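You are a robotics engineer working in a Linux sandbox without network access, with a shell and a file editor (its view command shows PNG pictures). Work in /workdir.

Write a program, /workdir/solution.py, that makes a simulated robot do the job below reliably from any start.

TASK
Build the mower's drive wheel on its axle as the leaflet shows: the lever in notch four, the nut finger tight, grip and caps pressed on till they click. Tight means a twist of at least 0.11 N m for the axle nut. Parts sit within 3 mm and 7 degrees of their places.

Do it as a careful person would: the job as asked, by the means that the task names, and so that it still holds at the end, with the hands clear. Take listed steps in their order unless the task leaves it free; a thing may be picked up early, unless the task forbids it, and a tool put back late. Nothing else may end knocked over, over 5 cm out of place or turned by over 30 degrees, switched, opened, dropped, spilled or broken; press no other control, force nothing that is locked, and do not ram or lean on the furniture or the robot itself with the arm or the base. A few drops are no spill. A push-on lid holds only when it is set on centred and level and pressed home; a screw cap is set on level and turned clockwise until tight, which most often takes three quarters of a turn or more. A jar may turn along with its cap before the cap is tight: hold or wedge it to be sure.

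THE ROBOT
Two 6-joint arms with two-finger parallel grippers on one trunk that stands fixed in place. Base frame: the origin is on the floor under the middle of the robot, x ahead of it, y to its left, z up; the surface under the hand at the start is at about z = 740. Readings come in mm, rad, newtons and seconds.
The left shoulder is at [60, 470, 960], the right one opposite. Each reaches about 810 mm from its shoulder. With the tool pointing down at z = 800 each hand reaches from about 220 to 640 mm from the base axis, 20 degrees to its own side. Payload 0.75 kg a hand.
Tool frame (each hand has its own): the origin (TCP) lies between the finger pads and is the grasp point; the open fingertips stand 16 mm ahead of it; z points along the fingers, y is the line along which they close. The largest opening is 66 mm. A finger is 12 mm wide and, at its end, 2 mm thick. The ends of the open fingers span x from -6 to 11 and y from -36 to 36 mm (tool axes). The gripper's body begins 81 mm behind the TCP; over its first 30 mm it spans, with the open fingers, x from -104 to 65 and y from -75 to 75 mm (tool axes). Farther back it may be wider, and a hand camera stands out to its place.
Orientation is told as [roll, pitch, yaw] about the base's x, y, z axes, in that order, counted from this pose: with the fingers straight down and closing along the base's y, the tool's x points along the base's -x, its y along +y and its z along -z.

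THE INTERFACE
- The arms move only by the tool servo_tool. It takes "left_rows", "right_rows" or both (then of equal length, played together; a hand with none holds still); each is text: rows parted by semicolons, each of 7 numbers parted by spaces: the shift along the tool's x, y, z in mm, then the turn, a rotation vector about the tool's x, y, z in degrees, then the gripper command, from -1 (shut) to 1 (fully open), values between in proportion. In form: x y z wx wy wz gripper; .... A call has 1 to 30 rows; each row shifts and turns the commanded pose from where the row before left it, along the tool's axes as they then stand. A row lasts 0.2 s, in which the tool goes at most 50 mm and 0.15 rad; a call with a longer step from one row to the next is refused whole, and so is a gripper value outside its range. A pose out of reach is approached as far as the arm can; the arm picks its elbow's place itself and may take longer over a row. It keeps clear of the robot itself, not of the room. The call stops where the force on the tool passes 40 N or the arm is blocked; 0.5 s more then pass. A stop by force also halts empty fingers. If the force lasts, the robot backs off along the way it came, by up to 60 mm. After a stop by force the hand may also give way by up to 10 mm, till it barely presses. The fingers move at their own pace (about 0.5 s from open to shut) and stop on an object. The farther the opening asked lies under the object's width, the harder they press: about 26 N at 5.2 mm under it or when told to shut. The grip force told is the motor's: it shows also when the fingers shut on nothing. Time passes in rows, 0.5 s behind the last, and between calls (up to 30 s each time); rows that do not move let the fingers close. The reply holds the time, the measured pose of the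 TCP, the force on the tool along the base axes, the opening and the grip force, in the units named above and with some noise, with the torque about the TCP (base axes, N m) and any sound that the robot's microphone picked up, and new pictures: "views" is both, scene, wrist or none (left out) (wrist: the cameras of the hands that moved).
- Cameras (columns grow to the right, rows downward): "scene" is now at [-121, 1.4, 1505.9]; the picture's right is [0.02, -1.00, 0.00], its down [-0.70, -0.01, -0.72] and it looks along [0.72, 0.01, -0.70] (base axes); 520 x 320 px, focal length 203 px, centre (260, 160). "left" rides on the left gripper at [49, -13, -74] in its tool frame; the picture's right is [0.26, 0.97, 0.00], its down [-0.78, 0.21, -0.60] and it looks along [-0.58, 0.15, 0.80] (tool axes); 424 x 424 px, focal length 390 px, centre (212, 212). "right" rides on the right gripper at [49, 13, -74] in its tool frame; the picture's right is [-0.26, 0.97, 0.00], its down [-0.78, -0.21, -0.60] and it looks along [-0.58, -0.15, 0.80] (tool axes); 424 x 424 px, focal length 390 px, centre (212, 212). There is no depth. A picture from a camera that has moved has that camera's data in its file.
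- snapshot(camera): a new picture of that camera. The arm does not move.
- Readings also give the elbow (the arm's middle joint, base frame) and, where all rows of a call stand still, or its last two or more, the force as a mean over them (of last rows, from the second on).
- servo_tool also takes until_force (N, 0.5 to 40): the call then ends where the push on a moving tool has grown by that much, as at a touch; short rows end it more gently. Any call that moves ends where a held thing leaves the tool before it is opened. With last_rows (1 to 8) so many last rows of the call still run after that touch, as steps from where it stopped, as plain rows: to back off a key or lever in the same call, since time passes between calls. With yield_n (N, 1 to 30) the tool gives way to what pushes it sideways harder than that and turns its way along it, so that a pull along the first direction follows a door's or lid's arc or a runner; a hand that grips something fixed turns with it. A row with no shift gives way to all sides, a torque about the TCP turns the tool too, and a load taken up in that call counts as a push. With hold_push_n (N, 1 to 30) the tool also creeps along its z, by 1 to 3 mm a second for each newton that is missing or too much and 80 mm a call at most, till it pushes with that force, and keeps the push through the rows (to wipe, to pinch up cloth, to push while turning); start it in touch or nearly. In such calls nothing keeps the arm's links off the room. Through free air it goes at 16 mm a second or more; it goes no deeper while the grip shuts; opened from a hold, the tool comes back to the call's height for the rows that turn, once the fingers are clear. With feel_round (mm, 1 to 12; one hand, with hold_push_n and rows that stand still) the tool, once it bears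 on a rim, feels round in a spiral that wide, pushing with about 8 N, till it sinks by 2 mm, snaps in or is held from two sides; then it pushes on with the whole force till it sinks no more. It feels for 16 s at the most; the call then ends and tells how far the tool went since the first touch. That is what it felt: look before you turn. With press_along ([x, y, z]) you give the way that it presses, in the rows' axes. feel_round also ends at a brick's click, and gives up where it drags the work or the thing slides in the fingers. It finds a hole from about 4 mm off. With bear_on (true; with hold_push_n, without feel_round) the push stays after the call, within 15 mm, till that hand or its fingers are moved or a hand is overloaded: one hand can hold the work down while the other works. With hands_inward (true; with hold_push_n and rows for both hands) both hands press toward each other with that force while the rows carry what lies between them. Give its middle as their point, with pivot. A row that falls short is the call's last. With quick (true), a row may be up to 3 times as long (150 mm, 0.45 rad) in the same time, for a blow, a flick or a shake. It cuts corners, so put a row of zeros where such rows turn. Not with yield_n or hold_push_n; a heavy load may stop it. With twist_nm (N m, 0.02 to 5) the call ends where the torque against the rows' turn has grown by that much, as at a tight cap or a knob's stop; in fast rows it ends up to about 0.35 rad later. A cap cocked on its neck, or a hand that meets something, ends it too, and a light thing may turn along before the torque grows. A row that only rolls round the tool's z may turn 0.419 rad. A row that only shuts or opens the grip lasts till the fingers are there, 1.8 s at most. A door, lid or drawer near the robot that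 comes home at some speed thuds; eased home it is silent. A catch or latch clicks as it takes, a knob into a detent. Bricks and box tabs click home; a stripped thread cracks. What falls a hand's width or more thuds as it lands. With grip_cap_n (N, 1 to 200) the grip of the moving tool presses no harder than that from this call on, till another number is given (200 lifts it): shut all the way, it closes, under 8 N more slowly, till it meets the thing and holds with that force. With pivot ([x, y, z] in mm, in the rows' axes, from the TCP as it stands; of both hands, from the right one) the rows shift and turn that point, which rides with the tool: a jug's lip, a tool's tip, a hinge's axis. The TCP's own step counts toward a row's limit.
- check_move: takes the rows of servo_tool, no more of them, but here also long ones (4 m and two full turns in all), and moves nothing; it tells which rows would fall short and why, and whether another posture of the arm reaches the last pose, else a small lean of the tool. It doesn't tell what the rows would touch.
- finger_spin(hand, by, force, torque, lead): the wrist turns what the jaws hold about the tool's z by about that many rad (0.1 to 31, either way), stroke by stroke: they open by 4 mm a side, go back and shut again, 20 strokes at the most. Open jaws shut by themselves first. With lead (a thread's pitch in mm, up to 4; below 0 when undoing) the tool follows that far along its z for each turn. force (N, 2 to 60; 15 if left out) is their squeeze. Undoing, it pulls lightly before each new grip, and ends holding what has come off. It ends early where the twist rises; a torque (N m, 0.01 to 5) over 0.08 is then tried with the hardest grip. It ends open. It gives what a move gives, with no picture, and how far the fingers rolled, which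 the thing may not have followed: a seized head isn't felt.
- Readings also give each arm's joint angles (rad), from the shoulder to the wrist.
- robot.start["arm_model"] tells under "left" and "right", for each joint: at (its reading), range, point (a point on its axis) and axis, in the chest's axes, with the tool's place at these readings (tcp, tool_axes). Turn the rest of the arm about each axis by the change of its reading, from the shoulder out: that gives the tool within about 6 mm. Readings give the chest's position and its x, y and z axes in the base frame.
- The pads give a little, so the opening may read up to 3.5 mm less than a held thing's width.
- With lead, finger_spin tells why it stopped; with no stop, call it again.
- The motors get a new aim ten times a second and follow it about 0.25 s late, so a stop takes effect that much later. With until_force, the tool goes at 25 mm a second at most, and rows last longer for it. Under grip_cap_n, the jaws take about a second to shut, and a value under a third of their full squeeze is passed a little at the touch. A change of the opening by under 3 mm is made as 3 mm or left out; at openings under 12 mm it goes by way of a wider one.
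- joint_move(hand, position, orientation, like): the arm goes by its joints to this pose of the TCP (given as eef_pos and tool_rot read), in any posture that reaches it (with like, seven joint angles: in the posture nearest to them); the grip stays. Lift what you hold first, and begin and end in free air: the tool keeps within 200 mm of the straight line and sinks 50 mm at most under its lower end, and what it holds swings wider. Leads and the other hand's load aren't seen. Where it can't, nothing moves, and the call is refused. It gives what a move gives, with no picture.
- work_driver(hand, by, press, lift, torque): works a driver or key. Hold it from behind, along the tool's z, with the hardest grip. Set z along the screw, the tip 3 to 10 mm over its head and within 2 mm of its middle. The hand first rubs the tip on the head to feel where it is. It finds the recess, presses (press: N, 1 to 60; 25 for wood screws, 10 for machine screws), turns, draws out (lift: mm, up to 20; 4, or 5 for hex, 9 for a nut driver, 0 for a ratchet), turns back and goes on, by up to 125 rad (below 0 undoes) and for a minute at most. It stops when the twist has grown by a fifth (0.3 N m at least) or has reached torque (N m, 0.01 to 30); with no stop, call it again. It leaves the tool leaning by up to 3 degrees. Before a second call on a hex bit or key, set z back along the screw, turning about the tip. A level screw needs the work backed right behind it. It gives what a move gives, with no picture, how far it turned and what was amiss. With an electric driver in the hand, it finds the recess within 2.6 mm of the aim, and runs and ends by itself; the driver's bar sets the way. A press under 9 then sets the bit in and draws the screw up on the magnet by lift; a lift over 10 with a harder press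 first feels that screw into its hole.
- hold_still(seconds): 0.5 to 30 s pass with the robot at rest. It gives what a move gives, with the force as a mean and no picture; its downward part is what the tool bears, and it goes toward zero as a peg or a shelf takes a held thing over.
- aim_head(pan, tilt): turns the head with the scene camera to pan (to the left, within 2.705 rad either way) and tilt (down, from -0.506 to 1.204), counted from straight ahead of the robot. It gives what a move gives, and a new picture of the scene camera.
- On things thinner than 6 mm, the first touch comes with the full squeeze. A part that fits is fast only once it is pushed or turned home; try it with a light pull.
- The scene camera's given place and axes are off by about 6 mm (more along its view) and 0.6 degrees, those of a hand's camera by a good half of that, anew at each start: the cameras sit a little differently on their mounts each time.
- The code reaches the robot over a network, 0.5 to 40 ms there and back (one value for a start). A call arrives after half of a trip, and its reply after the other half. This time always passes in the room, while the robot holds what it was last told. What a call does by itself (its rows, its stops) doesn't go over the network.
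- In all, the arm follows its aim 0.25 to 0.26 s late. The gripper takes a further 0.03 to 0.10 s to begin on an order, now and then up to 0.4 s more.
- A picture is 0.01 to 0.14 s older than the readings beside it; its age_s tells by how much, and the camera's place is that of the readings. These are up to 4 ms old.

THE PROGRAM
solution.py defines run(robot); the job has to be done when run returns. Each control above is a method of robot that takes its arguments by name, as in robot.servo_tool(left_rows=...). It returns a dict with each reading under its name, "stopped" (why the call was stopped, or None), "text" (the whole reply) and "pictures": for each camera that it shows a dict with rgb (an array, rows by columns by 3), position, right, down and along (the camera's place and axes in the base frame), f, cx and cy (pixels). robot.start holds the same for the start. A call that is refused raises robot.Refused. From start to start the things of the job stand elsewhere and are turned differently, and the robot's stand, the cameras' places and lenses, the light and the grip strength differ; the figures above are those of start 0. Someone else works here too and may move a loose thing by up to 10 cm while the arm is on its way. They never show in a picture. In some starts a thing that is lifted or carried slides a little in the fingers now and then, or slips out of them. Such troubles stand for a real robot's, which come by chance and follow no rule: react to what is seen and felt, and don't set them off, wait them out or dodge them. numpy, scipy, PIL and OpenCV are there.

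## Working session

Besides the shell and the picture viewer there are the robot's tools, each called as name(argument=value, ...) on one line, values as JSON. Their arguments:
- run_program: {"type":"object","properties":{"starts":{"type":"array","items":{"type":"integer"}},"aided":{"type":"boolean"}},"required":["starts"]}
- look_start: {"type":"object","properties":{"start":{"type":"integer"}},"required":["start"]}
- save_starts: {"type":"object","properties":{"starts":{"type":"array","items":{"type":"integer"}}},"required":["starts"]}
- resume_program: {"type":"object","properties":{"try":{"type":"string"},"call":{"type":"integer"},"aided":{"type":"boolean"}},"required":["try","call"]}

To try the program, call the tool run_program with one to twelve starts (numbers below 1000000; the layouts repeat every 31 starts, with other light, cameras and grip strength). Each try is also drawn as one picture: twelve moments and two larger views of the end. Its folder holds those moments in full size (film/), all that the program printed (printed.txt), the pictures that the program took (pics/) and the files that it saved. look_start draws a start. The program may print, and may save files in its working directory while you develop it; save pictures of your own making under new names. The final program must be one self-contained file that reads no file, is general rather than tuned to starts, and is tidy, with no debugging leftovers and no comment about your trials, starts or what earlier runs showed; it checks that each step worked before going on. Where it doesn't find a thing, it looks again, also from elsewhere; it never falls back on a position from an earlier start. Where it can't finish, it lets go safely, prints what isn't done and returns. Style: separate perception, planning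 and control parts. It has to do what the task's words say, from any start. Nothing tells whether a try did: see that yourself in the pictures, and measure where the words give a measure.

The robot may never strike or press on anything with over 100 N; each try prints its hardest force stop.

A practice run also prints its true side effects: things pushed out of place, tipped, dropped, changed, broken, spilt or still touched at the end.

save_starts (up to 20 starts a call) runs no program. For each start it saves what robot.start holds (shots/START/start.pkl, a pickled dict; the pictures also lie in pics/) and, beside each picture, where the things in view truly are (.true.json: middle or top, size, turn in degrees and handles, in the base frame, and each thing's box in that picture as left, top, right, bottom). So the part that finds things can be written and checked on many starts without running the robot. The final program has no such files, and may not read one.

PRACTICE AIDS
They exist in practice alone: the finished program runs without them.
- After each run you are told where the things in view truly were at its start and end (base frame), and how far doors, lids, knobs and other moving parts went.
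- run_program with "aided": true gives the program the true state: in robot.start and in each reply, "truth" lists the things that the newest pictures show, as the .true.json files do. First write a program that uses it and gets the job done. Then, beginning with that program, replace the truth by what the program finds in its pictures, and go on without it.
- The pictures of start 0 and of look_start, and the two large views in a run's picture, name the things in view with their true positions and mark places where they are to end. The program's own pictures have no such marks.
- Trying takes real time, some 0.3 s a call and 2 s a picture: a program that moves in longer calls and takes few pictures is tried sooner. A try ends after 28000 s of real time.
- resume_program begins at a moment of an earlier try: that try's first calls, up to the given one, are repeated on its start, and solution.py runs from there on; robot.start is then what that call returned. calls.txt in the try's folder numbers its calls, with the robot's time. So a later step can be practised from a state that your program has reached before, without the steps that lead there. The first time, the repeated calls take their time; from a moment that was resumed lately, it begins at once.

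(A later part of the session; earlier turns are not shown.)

run_program(starts=[0,3,6,9], aided=true)

```text
start 0: the program ran to its end; ended at 635 s after 283 calls; force stops 0; side effects: wh spacer is still touched; picture: runs/020_start0/film.png
truly, at the start (base frame, mm): height lever middle [540.0, -368.0, 753.0], turned -75.0 degrees; dust shield middle [549.0, -151.0, 747.0], turned -151.0 degrees; pinion gear middle [296.0, -416.0, 747.0], turned 118.0 degrees; ball bearing middle [277.0, 214.0, 744.0], turned 83.0 degrees; ball bearing middle [226.0, 68.0, 744.0], turned 42.0 degrees; spacer sleeve middle [342.0, 323.0, 750.0], turned 62.0 degrees; drive wheel middle [502.0, 235.0, 763.0], turned 79.0 degrees; lever grip middle [437.0, -221.0, 751.0], turned -98.0 degrees; pinion cap middle [301.0, -250.0, 744.0], turned 27.0 degrees; hub cap middle [324.0, -156.0, 758.0], turned -170.0 degrees
truly, at the end (base frame, mm): height lever middle [382.0, -77.0, 771.0], turned -106.0 degrees; dust shield middle [400.0, -15.0, 773.0], turned -89.0 degrees; pinion gear middle [296.0, -416.0, 747.0], turned 118.0 degrees; ball bearing middle [226.0, 68.0, 744.0], turned 42.0 degrees; spacer sleeve middle [342.0, 325.0, 784.0], turned 62.0 degrees; drive wheel middle [502.0, 235.0, 763.0], turned 79.0 degrees; lever grip middle [364.0, -141.0, 780.0], turned -24.0 degrees; hub cap middle [324.0, -156.0, 758.0], turned -170.0 degrees; crank gear middle [450.0, -620.0, 751.0], turned -55.0 degrees; sump cover middle [302.0, -714.0, 766.0], turned -90.0 degrees; camshaft middle [470.0, -710.0, 784.0], turned -140.0 degrees; drive pulley middle [525.0, -615.0, 749.0], turned -90.0 degrees
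Askew('the spacer sleeve sits askew in the fingers')

start 3: the program ran to its end; ended at 749 s after 397 calls; force stops 0; side effects: none; picture: runs/020_start3/film.png
truly, at the start (base frame, mm): bronze bushing middle [458.0, -300.0, 748.0], turned -77.0 degrees; height lever middle [402.0, -586.0, 753.0], turned 28.0 degrees; dust shield middle [572.0, -351.0, 747.0], turned -67.0 degrees; pinion gear middle [358.0, -471.0, 747.0], turned -13.0 degrees; ball bearing middle [407.0, 55.0, 744.0], turned 113.0 degrees; drive wheel middle [574.0, 174.0, 763.0], turned -175.0 degrees; steel washer middle [300.0, 205.0, 755.0], turned -90.0 degrees; lever grip middle [459.0, -446.0, 751.0], turned 49.0 degrees; axle nut middle [391.0, 99.0, 745.0], turned 167.0 degrees; hub cap middle [594.0, -205.0, 758.0], turned 138.0 degrees; leaflet middle [806.0, -153.0, 873.0], turned -90.0 degrees
truly, at the end (base frame, mm): height lever middle [432.0, -227.0, 771.0], turned -106.0 degrees; dust shield middle [450.0, -165.0, 773.0], turned -90.0 degrees; drive wheel middle [574.0, 174.0, 763.0], turned -175.0 degrees; lever grip middle [414.0, -292.0, 780.0], turned 5.0 degrees; hub cap middle [594.0, -205.0, 758.0], turned 138.0 degrees; leaflet middle [806.0, -153.0, 873.0], turned -90.0 degrees
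error("OpenCV(4.12.0) /io/opencv/modules/imgproc/src/imgwarp.cpp:1703: error: (-215:Assertion failed) !_map1.empty() in function 'remap'\n")

start 6: the program ran to its end; ended at 943 s after 438 calls; force stops 1, the hardest at 40 N; side effects: none; picture: runs/020_start6/film.png
truly, at the start (base frame, mm): height lever middle [497.0, -496.0, 753.0], turned -87.0 degrees; dust shield middle [374.0, -333.0, 747.0], turned 70.0 degrees; bronze washer middle [255.0, -400.0, 755.0], turned -90.0 degrees; pinion gear middle [428.0, -592.0, 747.0], turned -58.0 degrees; ball bearing middle [585.0, -97.0, 744.0], turned -113.0 degrees; ball bearing middle [234.0, 105.0, 744.0], turned 121.0 degrees; spacer sleeve middle [399.0, 16.0, 750.0], turned 153.0 degrees; drive wheel middle [492.0, 206.0, 763.0], turned 144.0 degrees; lever grip middle [492.0, -330.0, 751.0], turned -167.0 degrees; pinion cap middle [274.0, -448.0, 744.0], turned 39.0 degrees; hub cap middle [511.0, -101.0, 758.0], turned -88.0 degrees
truly, at the end (base frame, mm): height lever middle [382.0, -177.0, 771.0], turned -106.0 degrees; dust shield middle [400.0, -115.0, 773.0], turned -89.0 degrees; pinion gear middle [400.0, -73.0, 784.0], turned 24.0 degrees; ball bearing middle [234.0, 105.0, 744.0], turned 121.0 degrees; drive wheel middle [492.0, 206.0, 763.0], turned 144.0 degrees; lever grip middle [363.0, -241.0, 780.0], turned -30.0 degrees; hub cap middle [322.0, -330.0, 758.0], turned 42.0 degrees; crank gear middle [450.0, -720.0, 751.0], turned -55.0 degrees; sump cover middle [302.0, -814.0, 766.0], turned -90.0 degrees; drive pulley middle [525.0, -715.0, 749.0], turned -90.0 degrees
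error("OpenCV(4.12.0) /io/opencv/modules/imgproc/src/imgwarp.cpp:1703: error: (-215:Assertion failed) !_map1.empty() in function 'remap'\n")

start 9: the program ran to its end; ended at 360 s after 102 calls; force stops 0; side effects: none; picture: runs/020_start9/film.png
truly, at the start (base frame, mm): bronze bushing middle [628.0, -286.0, 748.0], turned 112.0 degrees; height lever middle [300.0, -212.0, 753.0], turned 125.0 degrees; dust shield middle [450.0, -339.0, 747.0], turned -99.0 degrees; pinion gear middle [234.0, -458.0, 747.0], turned 78.0 degrees; ball bearing middle [238.0, -74.0, 744.0], turned -42.0 degrees; ball bearing middle [404.0, 329.0, 744.0], turned -19.0 degrees; drive wheel middle [422.0, 164.0, 763.0], turned -80.0 degrees; steel washer middle [250.0, 255.0, 755.0], turned -90.0 degrees; lever grip middle [448.0, -472.0, 751.0], turned -54.0 degrees; pinion cap middle [479.0, -241.0, 744.0], turned 78.0 degrees; hub cap middle [507.0, 3.0, 758.0], turned 140.0 degrees
truly, at the end (base frame, mm): bronze bushing middle [628.0, -286.0, 748.0], turned 112.0 degrees; height lever middle [382.0, -177.0, 771.0], turned -106.0 degrees; dust shield middle [450.0, -339.0, 747.0], turned -99.0 degrees; bronze washer middle [255.0, -400.0, 755.0], turned -90.0 degrees; pinion gear middle [234.0, -458.0, 747.0], turned 78.0 degrees; ball bearing middle [238.0, -74.0, 744.0], turned -42.0 degrees; ball bearing middle [404.0, 329.0, 744.0], turned -19.0 degrees; drive wheel middle [422.0, 164.0, 763.0], turned -80.0 degrees; lever grip middle [448.0, -472.0, 751.0], turned -54.0 degrees; hub cap middle [507.0, 3.0, 758.0], turned 140.0 degrees; leaflet middle [760.0, -203.0, 873.0], turned -90.0 degrees; drive pulley middle [525.0, -715.0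, 749.0], turned -90.0 degrees; crank gear middle [450.0, -720.0, 751.0], turned -55.0 degrees
the bronze bushing is not where it was
the bronze bushing is not where it was
the bronze bushing is not where it was
the bronze bushing is not where it was
the bronze bushing is not where it was
the bronze bushing is not where it was
the bronze bushing is not where it was
the bronze bushing is not where it was
Trouble('the bronze bushing is not on')
```

```bash
cd /workdir && ./nt 020_start3 | grep -v "^ *[0-9]* lower\|sync" | cut -c1-125
```

```text
 34 CHECKPOINT height lever
 34 height lever right cost 0.3 lean -0.0 via None
 43 shut height lever 17.2 off [ 0.6 1.9 -0.6 -1. 0.5 0.1]
 45 held 0.8 250 17.2 [-0.3 -0.2 -0.1 -0.2 -1. 0.4]
 47 held 0.7 249 17.2 [ 0.4 0.1 -0.4 -0.1 0.2 -0.1]
 56 dipped 95 92.8 [ 0.6 0. 74.7 0.3 -0. 0.2] [1. 0.8 0.8] 17.2 173.6
 57 true 92.0 tilt 1 yaw -106.0
 61 dipped 80 77.2 [-0.3 -0.5 59.2 -0.4 0.2 0.3] [1.5 0.2 0.8] 17.2 179.1
 62 true 76.0 tilt 1 yaw -106.0
 64 wiggled 27.3 [ 0.6 0.2 9.3 0. -0.1 0.3] [-5.7 -3.2 -3.8] 17.2 188.4
 65 true 26.0 tilt 2 yaw -106.0
 66 down 19.8 [ 0.3 -0.2 1.7 0.1 -0.1 0.2] [1.1 0.6 1.2] 17.2 190.1
 67 true 18.0 tilt 2 yaw -106.0
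 68 down 18.7 [ 0.5 0. 0.6 0. -0.1 0.3] [-4.8 -4.8 6.8] 17.2 191.7
 69 true 18.0 tilt 1 yaw -106.0
 70 down 18.3 [ 0.7 -0.1 0.2 0.1 -0.2 0. ] [ 1.2 0.2 11.1] 17.2 192.7
 71 true 18.0 tilt 0 yaw -106.0
 75 built height lever 0.73 294 [ 0.1 -0.1 0.7 -0.1 0.2 0.3]
 75 TRUTH [433.0, -227.0, 771.0] -106.0 0 18.0
 75 CHECKPOINT bronze bushing
 75 bronze bushing right cost 0.5 lean 7.0 via None
 82 shut bronze bushing 18.7 off [-0.5 0.5 0.8 -1.5 -0.1 -0.1]
 84 held 0.66 292 18.7 [ 0.7 0.1 -0.4 0.4 -0.7 0.1]
 86 held 0.71 296 18.7 [ 0.4 0. -0.4 0.1 0.2 0. ]
 90 dipped 57 52.5 [-1.6 -1.2 34.8 -0.4 0.6 0. ] [-1.5 -1.6 0.2] 18.7 233.1
 91 true 51.0 tilt 1 yaw 49.0
 95 dipped 51 48.4 [-0.2 -0.3 30.7 0.4 0.3 -0.4] [-2.3 -2. 0.4] 18.7 238.3
 96 true 47.0 tilt 1 yaw 48.0
 97 down 41.0 [-0.5 -0.3 23.3 -0.1 0.2 -0.2] [-3.7 -2.2 2. ] 18.7 240.0
 98 true 40.0 tilt 1 yaw 48.0
 99 down 35.5 [-0.2 -0.6 17.7 0. 0.1 -0.1] [2.1 1.5 1.2] 18.7 241.8
 100 true 34.0 tilt 0 yaw 49.0
 101 down 28.8 [-0.4 -0.4 11. -0.1 0.2 -0.1] [-2.3 -3.5 1.9] 18.7 243.5
 102 true 28.0 tilt 0 yaw 49.0
 103 down 25.3 [-0.4 -0.4 7.5 -0.1 0.1 -0.1] [-4.6 -4.6 5.9] 18.7 245.3
 104 true 24.0 tilt 0 yaw 49.0
 105 down 24.0 [ 0.2 0.1 6.2 -0. 0. 0.1] [-4. -3.6 7.9] 18.7 247.1
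 106 true 23.0 tilt 0 yaw 49.0
 107 wiggled 21.8 [ 1. 0.9 4. 0.1 -0.1 0.6] [1.5 1.5 7.7] 18.7 252.6
 108 true 21.0 tilt 1 yaw 38.0
 115 tamp [ 0.3 0.9 -1.2] 8.8 13.7
 116 press 7 [ 455.1 -120.3 776.4] [ 2.7 3.6 14. ] 13.89 0
 117 press 14 [ 455. -120.4 776.4] [ 5.5 3.9 18.5] 17.51 0
 118 press 21 [ 455.1 -120.5 776.4] [-2.6 -1.3 17.7] 20.4 0
 119 press 28 [ 455.2 -120.4 775.1] [ 4.8 3.5 19.7] 21.53 0
 120 press 35 [ 455.3 -120.4 774.6] [ 0.9 0.1 29. ] 30.41 0
 121 press 37 [ 455.3 -120.5 774.5] [-0.8 -0.9 32.8] 31.15 0
 122 tamped 17.5 18.0
 125 built bronze bushing 0.78 132 [-0.1 -0.1 1.5 0.5 -0.1 -0. ]
 125 TRUTH [450.0, -123.0, 766.0] 38.0 2 18.0
 125 CHECKPOINT dust shield
 125 dust shield right cost 0.2 lean 7.0 via None
 133 shut dust shield 21.1 off [ 2.4 0.7 2.3 -0. 0.5 -0.1]
 135 held 0.59 472 21.1 [-0.3 -0.1 -0.2 -0.2 -0.3 0.2]
 136 held 0.62 470 21.1 [-0.2 0. 0. 0.1 0.3 -0.2]
 139 dipped 95 87.6 [-1.9 -1.3 61.6 -0.7 0.8 0.1] [-4.2 -1.8 -0.5] 21.1 309.9
 140 true 86.0 tilt 1 yaw -90.0
 142 dipped 80 75.6 [-0.7 -0.5 49.6 -0.3 0.5 0.1] [0.2 0.9 1.3] 21.1 313.2
 143 true 74.0 tilt 1 yaw -90.0
 145 wiggled 31.8 [-0.4 -0. 5.8 0.2 -0.3 0.1] [ 5.7 3.2 -1.8] 21.1 322.1
 146 true 31.0 tilt 0 yaw -90.0
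 147 down 26.3 [-0.2 -0.2 0.3 0.1 -0.1 -0.2] [-4.3 -2.3 3.5] 21.1 323.9
 148 true 26.0 tilt 0 yaw -90.0
 152 built dust shield 0.71 458 [ 0.3 -0.2 -0.2 0. -0.3 -0.5]
 152 TRUTH [450.0, -165.0, 773.0] -90.0 0 26.0
 152 CHECKPOINT lever grip
 152 lever grip right cost 3.5 lean 45.0 via None
 161 shut lever grip 20.7 off [-0.1 -0.3 -0.6 0.2 -0.3 -0.3]
 163 held 0.79 185 20.7 [-0.2 -0.3 0.5 0.2 -0.2 0.2]
 165 held 0.85 186 20.7 [ 0.5 0.1 -0.3 0. 0.6 0. ]
 172 dipped 44 42.1 [-0.2 0.2 16. 0. -0.1 0.2] [-1.2 0.4 4.5] 20.7 371.8
 173 true 42.0 tilt 0 yaw 5.0
 174 down 35.0 [ 0.8 1.8 8.9 0.3 -0.2 -0.1] [-1.9 -1.2 1.7] 20.7 373.5
 175 true 36.0 tilt 1 yaw 5.0
 176 down 27.2 [ 0.2 0.4 1.2 0.1 -0. 0.1] [-3.9 -0.5 1.5] 20.7 375.3
 177 true 28.0 tilt 0 yaw 5.0
 178 down 26.7 [ 0.2 0.4 0.7 0.2 -0.1 0.2] [-2.6 0.5 4. ] 20.7 376.3
 179 true 27.0 tilt 0 yaw 5.0
 180 wiggled 26.7 [ 0.2 0.8 0.6 0.4 -0.3 0.4] [ 3.7 2.1 -0.3] 20.7 381.8
 181 true 27.0 tilt 1 yaw 6.0
 188 SOUND heard: snap
 188 tamp [ 0.9 -0.2 -0.8] 10.6 0.0
 189 tamped 25.8 26.0
 191 built lever grip 0.77 127 [-0.3 0.2 -0.9 -0.8 -0.1 0. ]
 191 TRUTH [414.0, -292.0, 780.0] 5.0 0 26.0
 191 CHECKPOINT ball bearing
 191 ball bearing right cost 0.2 lean 7.0 via None
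 197 shut ball bearing 26.5 off [ 2.6 0.7 0.8 0. -0.3 0.4]
 199 held 0.61 381 26.5 [ 0.1 -0.1 -0.8 -0. 0.2 -0. ]
 200 held 0.71 383 26.5 [ 0.1 0.1 -0.2 -0.1 0.2 -0. ]
 204 dipped 95 89.6 [-0. -0.9 48.6 -0.5 0.1 0.2] [-4.9 -3.6 0.4] 26.5 425.2
 205 true 89.0 tilt 0 yaw -107.0
 208 dipped 80 78.1 [-0.1 -0.2 37. -0. -0.1 0.1] [-4.3 -2.6 4.5] 26.5 429.6
 209 true 77.0 tilt 0 yaw -107.0
 210 down 76.1 [ 0.2 0.1 35. 0.3 -0.2 -0. ] [-2.4 -2.9 10. ] 26.5 431.4
 211 true 75.0 tilt 2 yaw -106.0
 212 wiggled 73.1 [ 0.5 0.4 32. 0.1 -0.1 0.3] [-0.9 -0.5 5.9] 26.1 436.9
 213 true 72.0 tilt 4 yaw -101.0
 214 down 72.4 [ 1.2 0.6 31.4 0.3 -0.3 -0. ] [-0.6 -1. 16.8] 26.1 438.7
 215 true 71.0 tilt 6 yaw -101.0
 216 wiggled 70.4 [ 1.1 0.8 29.4 0.3 -0.3 0.8] [-0.7 -0.9 4.5] 26.1 444.3
 217 true 69.0 tilt 6 yaw -99.0
 223 tamp [-0. 0.9 0.7] 14.4 17.9
 224 press 7 [ 455.1 -162.4 820.4] [ 3.5 3. 12.6] 13.89 1
 225 press 14 [ 455.2 -162.5 820.4] [ 6. 2.7 19. ] 18.72 1
 226 press 21 [ 455.2 -162.6 819. ] [ 0.6 -0.8 17. ] 18.84 1
 227 press 28 [ 455.2 -162.8 818.5] [ 4.3 3.1 22.2] 24.22 1
 228 press 34 [ 454.8 -163.3 811.3] [ 5.6 5.3 18.7] 19.57 1
 229 press 41 [ 454.3 -163.5 801.7] [ 8.7 8.3 22.6] 21.93 1
 230 press 48 [ 451.9 -165.5 790.3] [ 4.7 3.6 33.5] 33.32 1
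 231 tamped 40.8 41.0
 234 built ball bearing 0.74 207 [-0.2 -0.2 -0.1 -0.2 0.3 0. ]
 234 TRUTH [450.0, -165.0, 785.0] -103.0 0 41.0
 234 CHECKPOINT bronze washer
 234 bronze washer right cost 0.2 lean 7.0 via None
 242 shut bronze washer 23.0 off [ 0.6 -0.1 -0.2 -0.3 -1.8 -0.3]
 244 held 0.81 211 23.0 [ 0. -0. -0.1 -0.6 -0.5 -0.1]
 246 held 0.73 210 23.0 [-0.1 0. 0.4 -0.1 -1.3 -0. ]
 251 dipped 57 52.2 [-1.7 -1.4 18.4 -0.7 0.8 0. ] [-2.1 -2.4 0.6] 23.0 507.9
 252 true 52.0 tilt 3 yaw -29.0
 256 dipped 51 46.8 [-0.1 0. 13. 0.2 -0.2 -0.2] [-2.9 -2.7 0.2] 23.0 513.1
 257 true 44.0 tilt 17 yaw -29.0
 258 down 40.7 [ 0.2 -0.3 6.9 0.3 -0.3 -0. ] [-0.1 0.9 2. ] 23.0 514.9
 259 true 39.0 tilt 13 yaw -29.0
 260 down 35.5 [ 0.1 -0.1 1.7 0.2 -0.1 -0.1] [-4.7 -4.2 4.5] 23.0 516.7
 261 true 34.0 tilt 13 yaw -29.0
 262 down 33.9 [ 0.2 0.2 0.1 0.1 -0. -0.1] [-0.4 -0.3 5.2] 23.0 518.2
 263 true 34.0 tilt 4 yaw -29.0
 268 built bronze washer 0.8 51 [-0.4 -0. 0.1 0.1 -0.2 0. ]
 268 TRUTH [450.0, -123.0, 776.0] -29.0 2 34.0
 268 CHECKPOINT spacer sleeve
 268 spacer sleeve right cost 0.3 lean 7.0 via None
 277 shut spacer sleeve 16.0 off [ 1.5 -1. 0.5 -0.2 -0.2 0.1]
 279 held 0.65 178 16.0 [ 0.3 0.2 -1.7 0.7 -1.2 0.1]
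 280 held 0.74 179 16.0 [ 0.1 -0. -0.1 0.1 0.2 0. ]
 286 dipped 95 88.3 [-1.3 -1.4 38.3 -0.7 0.4 0.2] [-2.5 -2.5 0.1] 16.0 560.8
 287 true 86.0 tilt 2 yaw -8.0
 291 dipped 80 75.7 [-1.3 -0.1 25.8 -0.3 0.2 -0. ] [-0.5 0.2 2. ] 16.0 566.2
 292 true 74.0 tilt 1 yaw -8.0
 293 down 62.9 [-1.1 -0.1 12.9 -0.1 0.1 0.1] [ 1.9 -0.2 1.2] 16.0 567.9
 294 true 61.0 tilt 1 yaw -8.0
 295 down 53.4 [-0.5 0.3 3.5 -0. 0.1 -0.2] [-1.6 -0.3 2.2] 16.0 569.7
 296 true 52.0 tilt 1 yaw -8.0
 297 down 51.4 [-0.6 0.4 1.5 0. 0.1 -0.2] [-1.8 -0.6 13.3] 16.0 571.2
 298 true 50.0 tilt 1 yaw -8.0
 299 wiggled 51.0 [-0.4 0.5 1. -0.1 0.2 0.3] [-6.9 -5.5 4.8] 16.0 576.8
 300 true 50.0 tilt 1 yaw -6.0
 307 tamp [ 1.1 0.1 -1.8] 13.6 14.0
 308 press 7 [ 456.3 -163.5 809.7] [ 0.8 0.7 12.5] 13.54 1
 309 press 14 [ 456.4 -163.5 809.7] [ 1.3 0.3 18.7] 18.24 1
 310 press 21 [ 456.4 -163.6 809.8] [-0.9 -0.1 19.8] 20.62 1
 311 press 28 [ 456.3 -163.7 809.7] [ 4.6 3.8 29.2] 29.78 1
 312 press 30 [ 456.4 -163.7 809.7] [ 4. 2.9 31.6] 32.33 1
 313 tamped 49.0 50.0
 316 built spacer sleeve 0.66 98 [-0.1 0.1 0.6 0.3 -1.4 -0.1]
 316 TRUTH [450.0, -165.0, 800.0] -6.0 0 50.0
 316 CHECKPOINT pinion gear
 316 pinion gear right cost 0.2 lean 7.0 via None
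 323 shut pinion gear 30.4 off [ 2.3 -0.2 0.7 0.2 -0.1 -0.5]
 325 held 0.74 326 30.4 [ 0. 0. -0.3 -0.1 -0.2 0.1]
 327 held 0.74 326 30.4 [-0. 0. 0.2 0. -0.1 -0.3]
 336 dipped 57 54.3 [-0.9 -1. 17.4 0. 0.1 0. ] [-1.8 -1.4 0.6] 30.4 640.1
 337 true 54.0 tilt 0 yaw 35.0
 341 dipped 51 50.7 [-1.3 -0.1 13.9 -0.1 0.1 -0.4] [ 0.5 -1.1 3.6] 30.4 644.9
 342 true 50.0 tilt 0 yaw 34.0
 343 STOP it sank and bears again, or is held from two sides
 344 felt 39.7 [-0. -0. 2.8 -0.1 -0.2 -0.3] [-4.1 -3.3 -0.8] 30.4 651.1
 345 true 40.0 tilt 0 yaw 34.0
 346 down 37.4 [-0.3 -0.4 0.5 -0.1 -0.1 -0.3] [-4.8 -3.5 5. ] 30.4 652.7
 347 true 37.0 tilt 0 yaw 34.0
 352 built pinion gear 0.74 201 [-0.1 -0. 0.3 -1.3 0.8 -4.4]
 352 TRUTH [450.0, -123.0, 784.0] 34.0 2 37.0
 352 CHECKPOINT pinion cap
 352 pinion cap right cost 0.2 lean 7.0 via None
 359 shut pinion cap 16.0 off [-3.3 1.2 -0.6 -0.1 -2.6 0. ]
 361 held 0.77 157 16.0 [-0.5 -0.1 0.8 0. -0.1 0. ]
 363 held 0.74 157 16.0 [ 0.2 0. -0.2 -0.2 0.4 -0. ]
 371 dipped 57 56.3 [-1.1 -0.3 4.7 0.3 0.2 -0. ] [-2.8 -3.5 1.8] 16.0 697.9
 372 true 57.0 tilt 1 yaw 176.0
 373 STOP it sank and bears again, or is held from two sides
 374 felt 53.1 [-0. -0. 1.5 0.9 -0.2 0. ] [ 1.1 -0.5 -0.6] 16.0 704.6
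 375 true 53.0 tilt 1 yaw 176.0
 376 down 52.5 [0.2 0.2 0.9 0.3 0. 0. ] [-6.2 -3.1 2.4] 16.0 706.2
 377 true 53.0 tilt 0 yaw 176.0
 378 wiggled 52.5 [ 0.3 0. 0.9 0.5 0.2 -0.1] [-4. -3.3 3.5] 16.0 711.8
 379 true 53.0 tilt 1 yaw 176.0
 388 tamp [ 1.7 0.2 -1.4] 11.7 0.0
 389 press 7 [ 456.1 -121.2 800.2] [-3.3 -3. 9.9] 10.78 1
 390 press 14 [ 456. -121.4 800.3] [-0.4 -1.7 14.3] 15.93 1
 391 press 21 [ 456.1 -121.6 800.1] [ 0.8 -0.5 19. ] 20.39 1
 392 SOUND heard: snap
 392 press 28 [ 455.9 -122.1 799.8] [ 5.7 5. 29.5] 29.42 2
 393 tamped 50.8 51.6
 395 built pinion cap 0.69 107 [-0. 0. 0.1 -0.4 0.3 -0. ]
 395 TRUTH [450.0, -123.0, 796.0] -180.0 0 52.0
 395 CHECKPOINT drive wheel
 395 drive wheel left cost 8.9 lean 52.0 via None
 397 e(view, part.rest, part.mark.pose, reach, self.bodies(part), least_share=0.2)
 - 0.5 * max(0, 0.5 - green_around(view, rest, fit.pose)))
 green, in_open = shows_table(view, points[view.unhidden(points, [(rest.shape, T)])])
 tint = chroma(sample(view.rgb, pixels)) - table_tint(view)
 values = cv2.remap(image, grid, None, cv2.INTER_LINEAR, borderMode=cv2.BORDER_REPLICATE)
cv2.error: OpenCV(4.12.0) /io/opencv/modules/imgproc/src/imgwarp.cpp:1703: error: (-215:Assertion failed) !_map1.empty() in f
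```

```bash
cd /workdir && ./nt 020_start0 | tail -12; echo; ./nt 020_start0 | grep "built\|TRUTH\|tamped\|SOUND\|STOP\|REFU"; echo; ./nt 020_start6 | grep "built\|TRUTH\|tamped\|SOUND\|STOP\|REFU\|cost\|shut"; ./nt 020_start6 | tail -12; echo; tail -30 runs/020_start9/notes.txt | cut -c1-150
```

```text
 280 lower [ 1.7 -0.5 0.6] 1.8
 281 shut spacer sleeve 15.9 off [ 1. -1.1 0.8 0. -0.7 -0.2]
 283 held 0.67 179 15.9 [ 1.3 -0.1 -1.8 -0.8 -0.2 -0.2]
 283 Traceback (most recent call last):
 try: _run(Spy(robot))
 build(scout, step)
 hand.fit_on()
 self.approach()
 seat, view = self.bring(bench.fixture.pose @ bench.seat(step), step.depth + 18)
 raise Askew(f"the {self.kind.name} sits askew in the fingers")
<run_path>.Askew: the spacer sleeve sits askew in the fingers


 78 built height lever 0.72 331 [ 0. -0.3 0.1 -0.6 0.5 0.7]
 78 TRUTH [383.0, -77.0, 771.0] -106.0 0 18.0
 100 STOP it sank and bears again, or is held from two sides
 118 tamped 18.9 18.0
 122 built bronze bushing 0.79 133 [-0.1 0.1 0.4 -0. -0.8 -0. ]
 122 TRUTH [400.0, 27.0, 766.0] 44.0 1 18.0
 143 STOP it sank and bears again, or is held from two sides
 151 built dust shield 0.8 394 [ 0.2 0.6 0.2 -0.3 -0. 0.2]
 151 TRUTH [400.0, -14.0, 773.0] -90.0 0 26.0
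 185 SOUND heard: snap
 186 tamped 26.4 26.0
 188 built lever grip 0.7 147 [ 0.1 1.1 1.7 -1.5 -0.3 -0.2]
 188 TRUTH [364.0, -141.0, 780.0] -24.0 0 26.0
 234 tamped 61.8 41.0
 237 built ball bearing 0.63 225 [ 0. -0.1 22.3 -0.6 -1.1 -0.1]
 237 TRUTH [400.0, -15.0, 808.0] -53.0 5 62.0
 237 TRUTH [226.0, 68.0, 744.0] 42.0 0 0.0
 274 built bronze washer 0.84 109 [ 0.3 0.3 0.3 0.6 -0.7 0.1]
 274 TRUTH [400.0, 27.0, 776.0] -163.0 1 34.0

 44 height lever right cost 0.2 lean 7.0 via None
 53 shut height lever 17.1 off [ 0. -0.9 -0.1 -0.1 -0.1 -0. ]
 74 built height lever 0.64 338 [-0.2 0.1 0.3 -1. -1. 0.1]
 74 TRUTH [382.0, -177.0, 771.0] -106.0 0 18.0
 74 bronze bushing right cost 0.3 lean 15.0 via None
 80 shut bronze bushing 18.9 off [ 1.2 -1.8 0.1 -0.3 -0.4 -0.6]
 122 tamped 17.6 18.0
 125 built bronze bushing 0.59 74 [ 0. -0. 0.8 -0.6 -0.6 0. ]
 125 TRUTH [400.0, -73.0, 766.0] 114.0 2 18.0
 127 built bronze bushing 0.68 131 [-0.1 0.1 0.7 -0.7 -1.3 -0. ]
 127 TRUTH [400.0, -73.0, 766.0] 114.0 2 18.0
 127 dust shield right cost 0.2 lean 7.0 via None
 137 shut dust shield 21.0 off [ 0. 1.1 -0.5 0.5 -0.7 -0.2]
 152 STOP it sank and bears again, or is held from two sides
 160 built dust shield 0.66 470 [ 0.5 -0.1 -0.3 0.1 0.2 1. ]
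 160 TRUTH [400.0, -115.0, 773.0] -90.0 0 26.0
 160 lever grip right cost 4.2 lean -60.0 via None
 169 shut lever grip 20.7 off [ 0.5 -0.3 -0.7 -0.2 -0.7 0.2]
 179 STOP it sank and bears again, or is held from two sides
 199 SOUND heard: snap
 200 tamped 25.5 26.0
 202 built lever grip 0.76 149 [ 0.4 0.8 1.8 -0.5 0.3 0. ]
 202 TRUTH [363.0, -241.0, 780.0] -30.0 0 26.0
 202 ball bearing right cost 0.8 lean 22.0 via None
 213 shut ball bearing 26.1 off [ 0. -0.3 1.6 -0.2 0. 0. ]
 226 STOP it sank and bears again, or is held from two sides
 248 STOP the force on the tool passed its limit at 40 N (the readings are from after the stop)
 250 tamped 41.2 41.0
 253 built ball bearing 0.79 207 [-0. -0.2 0.2 -0.1 0.7 -0. ]
 253 TRUTH [400.0, -115.0, 786.0] 86.0 1 41.0
 253 TRUTH [234.0, 105.0, 744.0] 121.0 0 0.0
 253 bronze washer right cost 0.3 lean 15.0 via None
 263 shut bronze washer 22.2 off [-1.7 0.5 -0.5 -0.1 -3.2 0. ]
 289 built bronze washer 0.52 63 [0. 0. 1.7 0.4 0.2 0. ]
 289 TRUTH [400.0, -73.0, 775.0] -1.0 0 34.0
 291 built bronze washer 0.86 108 [-0.3 -0.2 0.5 -0.4 -0.5 -0. ]
 291 TRUTH [400.0, -73.0, 775.0] -1.0 0 34.0
 291 spacer sleeve right cost 0.4 lean 7.0 via None
 303 shut spacer sleeve 16.2 off [ 0.5 -1.7 -1.3 0.4 -0.3 0.3]
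 343 tamped 49.0 50.0
 346 built spacer sleeve 0.57 92 [ 0.1 -0.2 -0.3 1.1 -0.2 0. ]
 346 TRUTH [400.0, -115.0, 800.0] 15.0 0 50.0
 347 built spacer sleeve 0.61 96 [ 0. -0.3 -0.2 0.7 1.4 0. ]
 347 TRUTH [400.0, -115.0, 800.0] 15.0 0 50.0
 350 built spacer sleeve 0.79 100 [-0. -0. 0.6 -0.9 -0.9 -0. ]
 350 TRUTH [400.0, -115.0, 800.0] 15.0 0 50.0
 350 pinion gear right cost 0.2 lean 7.0 via None
 361 shut pinion gear 30.6 off [ 1. -0.4 0.9 0.1 0.2 0.1]
 385 built pinion gear 0.66 163 [ 0. -0. -0.2 -0.2 0. 10.7]
 385 TRUTH [400.0, -73.0, 784.0] 24.0 0 37.0
 385 pinion cap right cost 0.3 lean 7.0 via None
 392 shut pinion cap 15.9 off [-0.1 0.3 -0.1 -0.4 -3.3 -0. ]
 415 SOUND heard: snap
 417 tamped 51.3 51.6
 419 built pinion cap 0.66 107 [ 0. 0. 0. -0.2 -0.7 0. ]
 419 TRUTH [400.0, -73.0, 796.0] 108.0 0 52.0
 419 hub cap right cost 4.3 lean 7.0 via [ 318. -328. 740.]
 426 shut hub cap 45.0 off [-1.5 -0.7 -0.6 0.3 -0.4 -0.4]
 436 drive wheel left cost 1.6 lean 30.0 via None
 426 shut hub cap 45.0 off [-1.5 -0.7 -0.6 0.3 -0.4 -0.4]
 428 held 0.68 349 45.0 [ 0.6 -0.2 0. 0.4 -0.2 0.1]
 430 held 0.64 349 44.7 [-0.1 0.2 0.1 -0.2 0. -0. ]
 436 drive wheel left cost 1.6 lean 30.0 via None
 438 e(view, part.rest, part.mark.pose, reach, self.bodies(part), least_share=0.2)
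 - 0.5 * max(0, 0.5 - green_around(view, rest, fit.pose)))
 green, in_open = shows_table(view, points[view.unhidden(points, [(rest.shape, T)])])
 tint = chroma(sample(view.rgb, pixels)) - table_tint(view)
 values = cv2.remap(image, grid, None, cv2.INTER_LINEAR, borderMode=cv2.BORDER_REPLICATE)
cv2.error: OpenCV(4.12.0) /io/opencv/modules/imgproc/src/imgwarp.cpp:1703: error: (-215:Assertion failed) !_map1.empty() in function 'remap'



  91   confirm 0.46 0.46 [ 0.2  0.1 -0.9]
  91 PRINT the bronze bushing is not where it was
  93   hunt 1 of 1 left (0, 1093)
  93   found bronze bushing 0.66 [ 627.4 -289.2  756. ] 0
  93 bronze bushing right cost 0.9 lean 22.0 via None
  94   confirm 0.48 0.48 [ 0.1  0.5 -0.6]
  94 PRINT the bronze bushing is not where it was
  96   hunt 1 of 1 left (0, 1094)
  96   found bronze bushing 0.68 [ 627.4 -289.1  756. ] 0
  96 bronze bushing right cost 0.9 lean 22.0 via None
  97   confirm 0.45 0.45 [ 0.2  0.4 -0.8]
  97 PRINT the bronze bushing is not where it was
  99   hunt 1 of 1 left (0, 1091)
  99   found bronze bushing 0.66 [ 627.3 -289.   756. ] 0
  99 bronze bushing right cost 0.9 lean 22.0 via None
 100   confirm 0.44 0.0 [ 0.2  0.3 -0.8]
 100 PRINT the bronze bushing is not where it was
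 102   hunt 1 of 1 left (0, 1093)
 102   found bronze bushing 0.66 [ 627.4 -288.9  756. ] 0
 102 Traceback (most recent call last):
  File "solution.py", line 2242, in run
    try: _run(Spy(robot))
         ~~~~^^^^^^^^^^^^
  File "solution.py", line 2210, in run
    build(scout, step)
    ~~~~~^^^^^^^^^^^^^
  File "solution.py", line 2198, in build
    raise Trouble(f"the {step.kind.name} is not on")
<run_path>.Trouble: the bronze bushing is not on
```

```bash
cd /workdir && cat src/10_solids.py src/12_bulk.py src/20_fit.py
```

```text
# ====================================================================== shapes

NEAR = 0.35


def line_samples(a, b, spacing):
    count = max(1, int(norm(b - a) / spacing + 0.3))
    share = (np.arange(count)[:, None] + 0.5) / count
    return a + (b - a) * share, np.tile(unit(b - a), (count, 1))


def circle_samples(centre, radius, spacing):
    count = int(np.clip(2 * math.pi * radius / spacing, 10, 120))
    angles = np.arange(count) * 2 * math.pi / count
    c, s = np.cos(angles), np.sin(angles)
    return centre + radius * np.c_[c, s, 0 * c], np.c_[-s, c, 0 * c]


class Turned:
    """A solid of revolution about an upright axis, from its (radius, height) profile.

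    The profile's corners listed in `faint` give no edges.
    """

    def __init__(self, profile, at=(0, 0), faint=()):
        self.profile = np.array(profile, float)
        self.at = np.array([at[0], at[1], 0.0])
        self.faint = faint

    def edges(self, eye, spacing):
        found = [circle_samples(self.at + z * UP, r, spacing)
                 for i, (r, z) in enumerate(self.profile) if r > 0 and i not in self.faint]
        eye = eye - self.at
        away, bearing = math.hypot(eye[0], eye[1]), math.atan2(eye[1], eye[0])
        for (r0, z0), (r1, z1) in zip(self.profile, self.profile[1:]):
            if z1 - z0 < 1.5:
                continue
            cosine = (r0 + (r1 - r0) / (z1 - z0) * (eye[2] - z0)) / max(away, 1e-6)
            if abs(cosine) < 1:
                for side in (-1, 1):
                    angle = bearing + side * math.acos(cosine)
                    out = np.array([math.cos(angle), math.sin(angle), 0.0])
                    found.append(line_samples(self.at + out * r0 + z0 * UP,
                                              self.at + out * r1 + z1 * UP, spacing))
        return found

    def hit(self, origin, ray):
        """How far each ray goes till it meets the solid."""
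        o, d = (origin - self.at)[:, None, :], ray[:, None, :]
        (r0, z0), (r1, z1) = self.profile[:-1].T, self.profile[1:].T
        dr, dz = r1 - r0, np.where(abs(z1 - z0) < 1e-3, 1e-3, z1 - z0)
        base, rate = r0 + dr / dz * (o[..., 2] - z0), dr / dz * d[..., 2]
        a = d[..., 0] ** 2 + d[..., 1] ** 2 - rate ** 2
        b = o[..., 0] * d[..., 0] + o[..., 1] * d[..., 1] - base * rate
        c = o[..., 0] ** 2 + o[..., 1] ** 2 - base ** 2
        a, square = np.where(abs(a) < 1e-12, 1e-12, a), b * b - a * c
        nearest = np.full(len(ray), np.inf)
        for sign in (-1, 1):
            t = (-b + sign * np.sqrt(np.maximum(square, 0))) / a
            share = (o[..., 2] + t * d[..., 2] - z0) / dz
            real = (square > 0) & (t > NEAR) & (share >= 0) & (share <= 1)
            nearest = np.minimum(nearest, np.where(real, t, np.inf).min(1))
        return nearest


class Slab:
    """A flat piece between two heights, from its outline and its round holes (x, y, radius)."""

    GRAIN = 0.2

    def __init__(self, outline, low, high, holes=(), underside=True):
        self.outline, self.low, self.high = np.array(outline, float), low, high
        self.holes = holes
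        self.levels = (low, high) if underside else (high,)
        self.corner = self.outline.min(0) - 1
        size = np.ceil((self.outline.max(0) + 1 - self.corner) / self.GRAIN).astype(int)
        self.mask = np.zeros(size[::-1], np.uint8)
        cv2.fillPoly(self.mask, [np.round((self.outline - self.corner) / self.GRAIN).astype(np.int32)], 1)
        for x, y, r in holes:
            centre = np.round(((x, y) - self.corner) / self.GRAIN).astype(int)
            cv2.circle(self.mask, tuple(centre.tolist()), round(r / self.GRAIN), 0, -1)
        self.mask = cv2.erode(self.mask, np.ones((3, 3), np.uint8))

    def edges(self, eye, spacing):
        ring = np.vstack([self.outline, self.outline[:1]])
        way = np.r_[0, np.cumsum(np.linalg.norm(np.diff(ring, axis=0), axis=1))]
        count = max(12, int(way[-1] / spacing))
        at = (np.arange(count) + 0.5) * way[-1] / count
        side = np.searchsorted(way, at) - 1
        along = unit(np.diff(ring, axis=0))[side]
        points = ring[side] + along * (at - way[side])[:, None]
        found = []
        for z in self.levels:
            found.append((np.c_[points, np.full(count, z)], np.c_[along, np.zeros(count)]))
            found += [circle_samples(np.array([x, y, z]), r, spacing) for x, y, r in self.holes]
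        if len(self.outline) <= 8:
            found += [line_samples(np.r_[p, self.low], np.r_[p, self.high], spacing) for p in self.outline]
        return found

    def hit(self, origin, ray):
        rise = np.where(abs(ray[:, 2]) < 1e-3, 1e-3, ray[:, 2])
        levels = np.linspace(self.low + 0.02, self.high - 0.02, 3 + int(self.high - self.low))
        t = (levels - origin[:, 2:]) / rise[:, None]
        cell = np.round((origin[:, None, :2] + t[..., None] * ray[:, None, :2] - self.corner) / self.GRAIN)
        cell = np.clip(cell, 0, np.array(self.mask.shape[::-1]) - 1).astype(int)
        solid = (self.mask[cell[..., 1], cell[..., 0]] > 0) & (t > NEAR)
        return np.where(solid, t, np.inf).min(1)


class Wedge:
    """The convex hull of some corners; `lines` are the pairs of corners that show as edges."""

    def __init__(self, corners, lines=()):
        self.corners, self.lines = np.array(corners, float), lines
        self.faces = ConvexHull(self.corners).equations

    def edges(self, eye, spacing):
        return [line_samples(self.corners[a], self.corners[b], spacing) for a, b in self.lines]

    def hit(self, origin, ray):
        outside = origin @ self.faces[:, :3].T + self.faces[:, 3] + 0.05
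        rate = ray @ self.faces[:, :3].T
        t = -outside / np.where(abs(rate) < 1e-9, 1e-9, rate)
        enter = np.maximum(np.where(rate < 0, t, -np.inf).max(1), NEAR)
        leave = np.where(rate >= 0, t, np.inf).min(1)
        return np.where(enter < leave, enter, np.inf)


class Shape:
    """Solids that move together; `frame` is their pose in the shape's own frame."""

    def __init__(self, *solids, frame=np.eye(4)):
        self.solids, self.frame = solids, frame

    def hit(self, T, origin, ray):
        T = T @ self.frame
        origin = carry(inverse(T), np.broadcast_to(origin, ray.shape))
        ray = ray @ T[:3, :3]
        return np.min([solid.hit(origin, ray) for solid in self.solids], axis=0)

    def edges(self, T, eye, spacing):
        """Points on the shape's edges as seen from the eye, and their tangents, in its own frame."""
        eye = carry(inverse(T @ self.frame), eye)
        found = [edge for solid in self.solids for edge in solid.edges(eye, spacing)]
        points, tangents = (np.vstack(column) for column in zip(*found))
        return carry(self.frame, points), tangents @ self.frame[:3, :3].T


class Round:
    """The room that an upright disc or ring takes, from the table up to `top`."""

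    def __init__(self, radius, top, at=(0, 0), inner=-math.inf):
        self.radius, self.top, self.at, self.inner = radius, top, np.array(at, float), inner

    def placed(self, T):
        at = carry(T, [*self.at, self.top])
        return Round(self.radius, at[2], at[:2], self.inner)

    def gaps(self, points):
        out = np.hypot(points[..., 0] - self.at[0], points[..., 1] - self.at[1])
        return np.maximum(np.maximum(out - self.radius, self.inner - out), points[..., 2] - self.top)


class Block:
    """The room that a convex outline takes, from the table up to `top`."""

    def __init__(self, corners, top):
        self.corners, self.top = np.array(corners, float), top
        self.at = self.corners.mean(0)
        self.radius = float(np.linalg.norm(self.corners - self.at, axis=1).max())
        self.sides = ConvexHull(self.corners).equations

    def placed(self, T):
        corners = carry(T, np.c_[self.corners, np.full(len(self.corners), self.top)])
        return Block(corners[:, :2], corners[:, 2].max())

    def gaps(self, points):
        out = (points[..., :2] @ self.sides[:, :2].T + self.sides[:, 2]).max(-1)
        return np.maximum(out, points[..., 2] - self.top)


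def oblong(x0, x1, y0, y1):
    return [(x0, y0), (x1, y0), (x1, y1), (x0, y1)]


def footprint(bulks, margin, spacing):
    """Points of the plane z = 0 that cover some bulks, widened by a margin."""
    points = []
    for bulk in bulks:
        if isinstance(bulk, Round):
            for radius in np.arange(bulk.radius + margin, 0, -spacing):
                points.append(arc(radius, 0, 360, 2 + math.ceil(TURN * radius / spacing), bulk.at)[1:])
        else:
            low, high = bulk.corners.min(0) - margin, bulk.corners.max(0) + margin
            points.append(np.transpose(grid(*(np.linspace(a, b, 1 + math.ceil((b - a) / spacing))
                                              for a, b in zip(low, high)))))
    return np.pad(np.vstack(points), ((0, 0), (0, 1)))

# ====================================================================== perception: pictures and edge fits

def sample(image, pixels):
    """The image at any array of pixel places, interpolated."""
    flat = (pixels.reshape(-1, 2) - 0.5).astype(np.float32)
    rows = -(-len(flat) // 1024)
    grid = np.resize(flat, (rows, 1024, 2))
    values = cv2.remap(image, grid, None, cv2.INTER_LINEAR, borderMode=cv2.BORDER_REPLICATE)
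    return values.reshape(rows * 1024, -1)[:len(flat)].reshape(pixels.shape[:-1] + image.shape[2:])


def edge_maps(tone):
    """How well each pixel passes for an edge, for eight directions of its normal."""
    gx, gy = (cv2.Sobel(tone, cv2.CV_32F, dx, 1 - dx, scale=0.19) for dx in (1, 0))
    xx, xy, yy = (cv2.transform(product, np.ones((1, 3))) for product in (gx * gx, gx * gy, gy * gy))
    maps = []
    for angle in np.arange(8) * math.pi / 8:
        c, s = math.cos(angle), math.sin(angle)
        across = c * c * xx + 2 * c * s * xy + s * s * yy
        maps.append(cv2.GaussianBlur(across / (4 * (xx + yy) - 3 * across + 0.5 ** 2), (0, 0), 1.0))
    return np.array(maps)


def direction_bins(normals):
    return np.round(np.arctan2(normals[:, 1], normals[:, 0]) * 8 / math.pi).astype(int) % 8


class View:
    """A picture with the pose of its camera, and the bodies (shape, pose) known to stand in the way."""

    def __init__(self, picture, camera=None, screens=()):
        self.rgb = np.asarray(picture["rgb"])
        self.focal = float(picture["f"])
        self.centre = np.array([picture["cx"], picture["cy"]], float)
        self.size = np.array(self.rgb.shape[1::-1])
        self.camera = camera_pose(picture) if camera is None else camera
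        self.screens = list(screens)
        self.tone = cv2.GaussianBlur(np.sqrt(self.rgb.astype(np.float32) + 6), (0, 0), 0.6)

    @cached_property
    def edge_maps(self):
        return edge_maps(self.tone)

    @property
    def eye(self):
        return self.camera[:3, 3]

    def project(self, points):
        local = carry(inverse(self.camera), points)
        return local[..., :2] / np.maximum(local[..., 2:], 1.0) * self.focal + self.centre

    def rays(self, pixels):
        flat = (np.asarray(pixels, float) - self.centre) / self.focal
        return unit(np.concatenate([flat, np.ones_like(flat[..., :1])], -1) @ self.camera[:3, :3].T)

    def on_level(self, pixels, height):
        rays = self.rays(pixels)
        return self.eye + rays * (height - self.eye[2]) / np.minimum(rays[..., 2:], -1e-3)

    def framed(self, pixels, margin=3):
        return ((pixels > margin) & (pixels < self.size - margin)).all(-1)

    def unhidden(self, points, bodies):
        shown = np.ones(len(points), bool)
        way = self.eye - points
        reach, ray = np.linalg.norm(way, axis=1), unit(way)
        for shape, T in bodies:
            if shown.any():
                shown[shown] = shape.hit(T, points[shown], ray[shown]) > reach[shown] - 15
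        return shown

    def sees(self, points, bodies=()):
        """Which points are in the picture and hidden by no known body."""
        shown = self.framed(self.project(points))
        shown[shown] = self.unhidden(points[shown], [*bodies, *self.screens])
        return shown

    def normals(self, points, tangents):
        along = unit(self.project(points + 0.05 * tangents) - self.project(points))
        return np.stack([-along[..., 1], along[..., 0]], -1)

    def contrast(self, pixels, normals, steps):
        """The colour step across each edge sample, at each of `steps` pixels along its normal."""
        line = np.r_[steps[0] - 1, steps[0] - 0.5, steps, steps[-1] + 0.5, steps[-1] + 1]
        places = pixels[:, None] + line[:, None] * normals[:, None]
        aside = np.c_[normals[:, 1], -normals[:, 0]][:, None]
        tone = sum(sample(self.tone, places + k * aside) for k in (-1.2, 0, 1.2)) / 3
        return np.linalg.norm(tone[:, 3:-1] - tone[:, 1:-3], axis=-1)


def camera_pose(picture):
    axes = np.array([picture["right"], picture["down"], picture["along"]], float).T
    left, _, right = np.linalg.svd(axes)
    return pose(picture["position"], left @ right)


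@dataclass
class Fit:
    """A pose found in a picture.

    `support` is the share of `count` edge samples that the picture bears out. `unbiased` is the pose by the
    picture alone, and `weight` tells how firmly the picture holds it.
    """
    pose: np.ndarray
    support: float = 0.0
    count: int = 0
    weight: np.ndarray = field(default_factory=lambda: np.zeros((6, 6)))
    unbiased: np.ndarray = None


def visible_edges(view, shape, T, bodies=(), pitch=3.0):
    spacing = pitch * norm(view.eye - T[:3, 3]) / view.focal
    points, tangents = shape.edges(T, view.eye, spacing)
    shown = view.sees(carry(T, points), [(shape, T), *bodies])
    return points[shown], tangents[shown]


def share_in_sight(view, shape, T, bodies=()):
    """The share of a shape's near side that is in the picture and behind nothing else."""
    points = carry(T, shape.edges(T, view.eye, 4.0)[0])
    points = points[view.unhidden(points, [(shape, T)])]
    return float(view.sees(points, bodies).mean()) if len(points) else 0.0


def match_edges(view, points, tangents, reach):
    """For each edge sample: its pixel, its normal, how far off the picture's edge lies, and that edge's worth."""
    pixels, normals = view.project(points), view.normals(points, tangents)
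    steps = np.arange(-math.ceil(reach) - 1, math.ceil(reach) + 1.1, 0.5)
    contrast = view.contrast(pixels, normals, steps)
    left, middle, right = contrast[:, :-2], contrast[:, 1:-1], contrast[:, 2:]
    worth = middle ** 2 / (middle ** 2 + 0.45 ** 2) * ((middle >= left) & (middle > right))
    best = np.argmax(worth * middle ** 0.3 * np.exp(-0.5 * (steps[1:-1] / (0.6 * reach)) ** 2), axis=1)
    row = np.arange(len(points))
    left, middle, right = left[row, best], middle[row, best], right[row, best]
    gap = steps[1:-1][best] + 0.25 * np.clip((right - left) / np.maximum(2 * middle - left - right, 1e-6), -1, 1)
    return pixels, normals, gap, worth[row, best]


def pixel_rates(view, points, normals, origin):
    """How fast each sample moves along its normal as the shape shifts, and turns about its origin."""
    local = carry(inverse(view.camera), points)
    slope = np.c_[normals, -(normals * local[:, :2]).sum(1) / local[:, 2]] * view.focal / local[:, 2:]
    slope = slope @ view.camera[:3, :3].T
    return np.c_[slope, np.cross(points - origin, slope)]


def weights(*spread):
    return np.diag(1 / np.array(spread, float) ** 2)


def fit_edges(view, shape, start, prior, expected=None, bodies=(), reaches=(5, 3, 2, 1.5)):
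    """Moves a shape from `start` onto the picture's edges; `prior` weighs its offset from `expected`."""
    T, expected = start, start if expected is None else expected
    for reach in reaches:
        own, own_tangents = visible_edges(view, shape, T, bodies)
        if len(own) < 12:
            return Fit(start)
        for _ in range(3):
            points = carry(T, own)
            _, normals, gap, worth = match_edges(view, points, own_tangents @ T[:3, :3].T, reach)
            rates = pixel_rates(view, points, normals, T[:3, 3])
            step = np.zeros(6)
            for _ in range(3):
                trust = worth / (1 + ((gap - rates @ step) / (0.35 * reach)) ** 2) / (0.9 * reach) ** 2
                weight = rates.T @ (rates * trust[:, None])
                step = np.linalg.solve(weight + prior, rates.T @ (trust * gap) - prior @ offset(T, expected))
            T = nudged(T, step)
    support = float(np.mean(worth * np.exp(-0.5 * ((gap - rates @ step) / 0.8) ** 2)))
    return Fit(T, support, len(own), weight,
               nudged(T, np.linalg.solve(weight + 0.02 * prior, prior @ offset(T, expected))))


def seek(view, shape, T, radius, bodies=(), stride=2):
    """The shape slid across the picture, by up to `radius` pixels, to where its edges match best."""
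    own, tangents = visible_edges(view, shape, T, bodies, pitch=4.0)
    if len(own) < 12:
        return T
    thin = slice(None, None, 1 + len(own) // 400)
    points, tangents = carry(T, own[thin]), tangents[thin] @ T[:3, :3].T
    pixels, normals = view.project(points).astype(int), view.normals(points, tangents)
    way = direction_bins(normals)
    span = int(radius // stride) * stride
    maps = np.pad(view.edge_maps, ((0, 0), (span, span), (span, span)), constant_values=0.15)
    score = sum(maps[w, v:v + 2 * span + 1:stride, u:u + 2 * span + 1:stride] for w, (u, v) in zip(way, pixels))
    shifts = np.arange(-span, span + 1, stride)
    score = score * (1 - 0.12 * (shifts[:, None] ** 2 + shifts ** 2) / radius ** 2)
    row, column = np.unravel_index(np.argmax(score), score.shape)
    middle = pixels.mean(0)
    R = swing(view.rays(middle), view.rays(middle + (shifts[column], shifts[row])))
    return shifted(T, (R - np.eye(3)) @ (points.mean(0) - view.eye))
```

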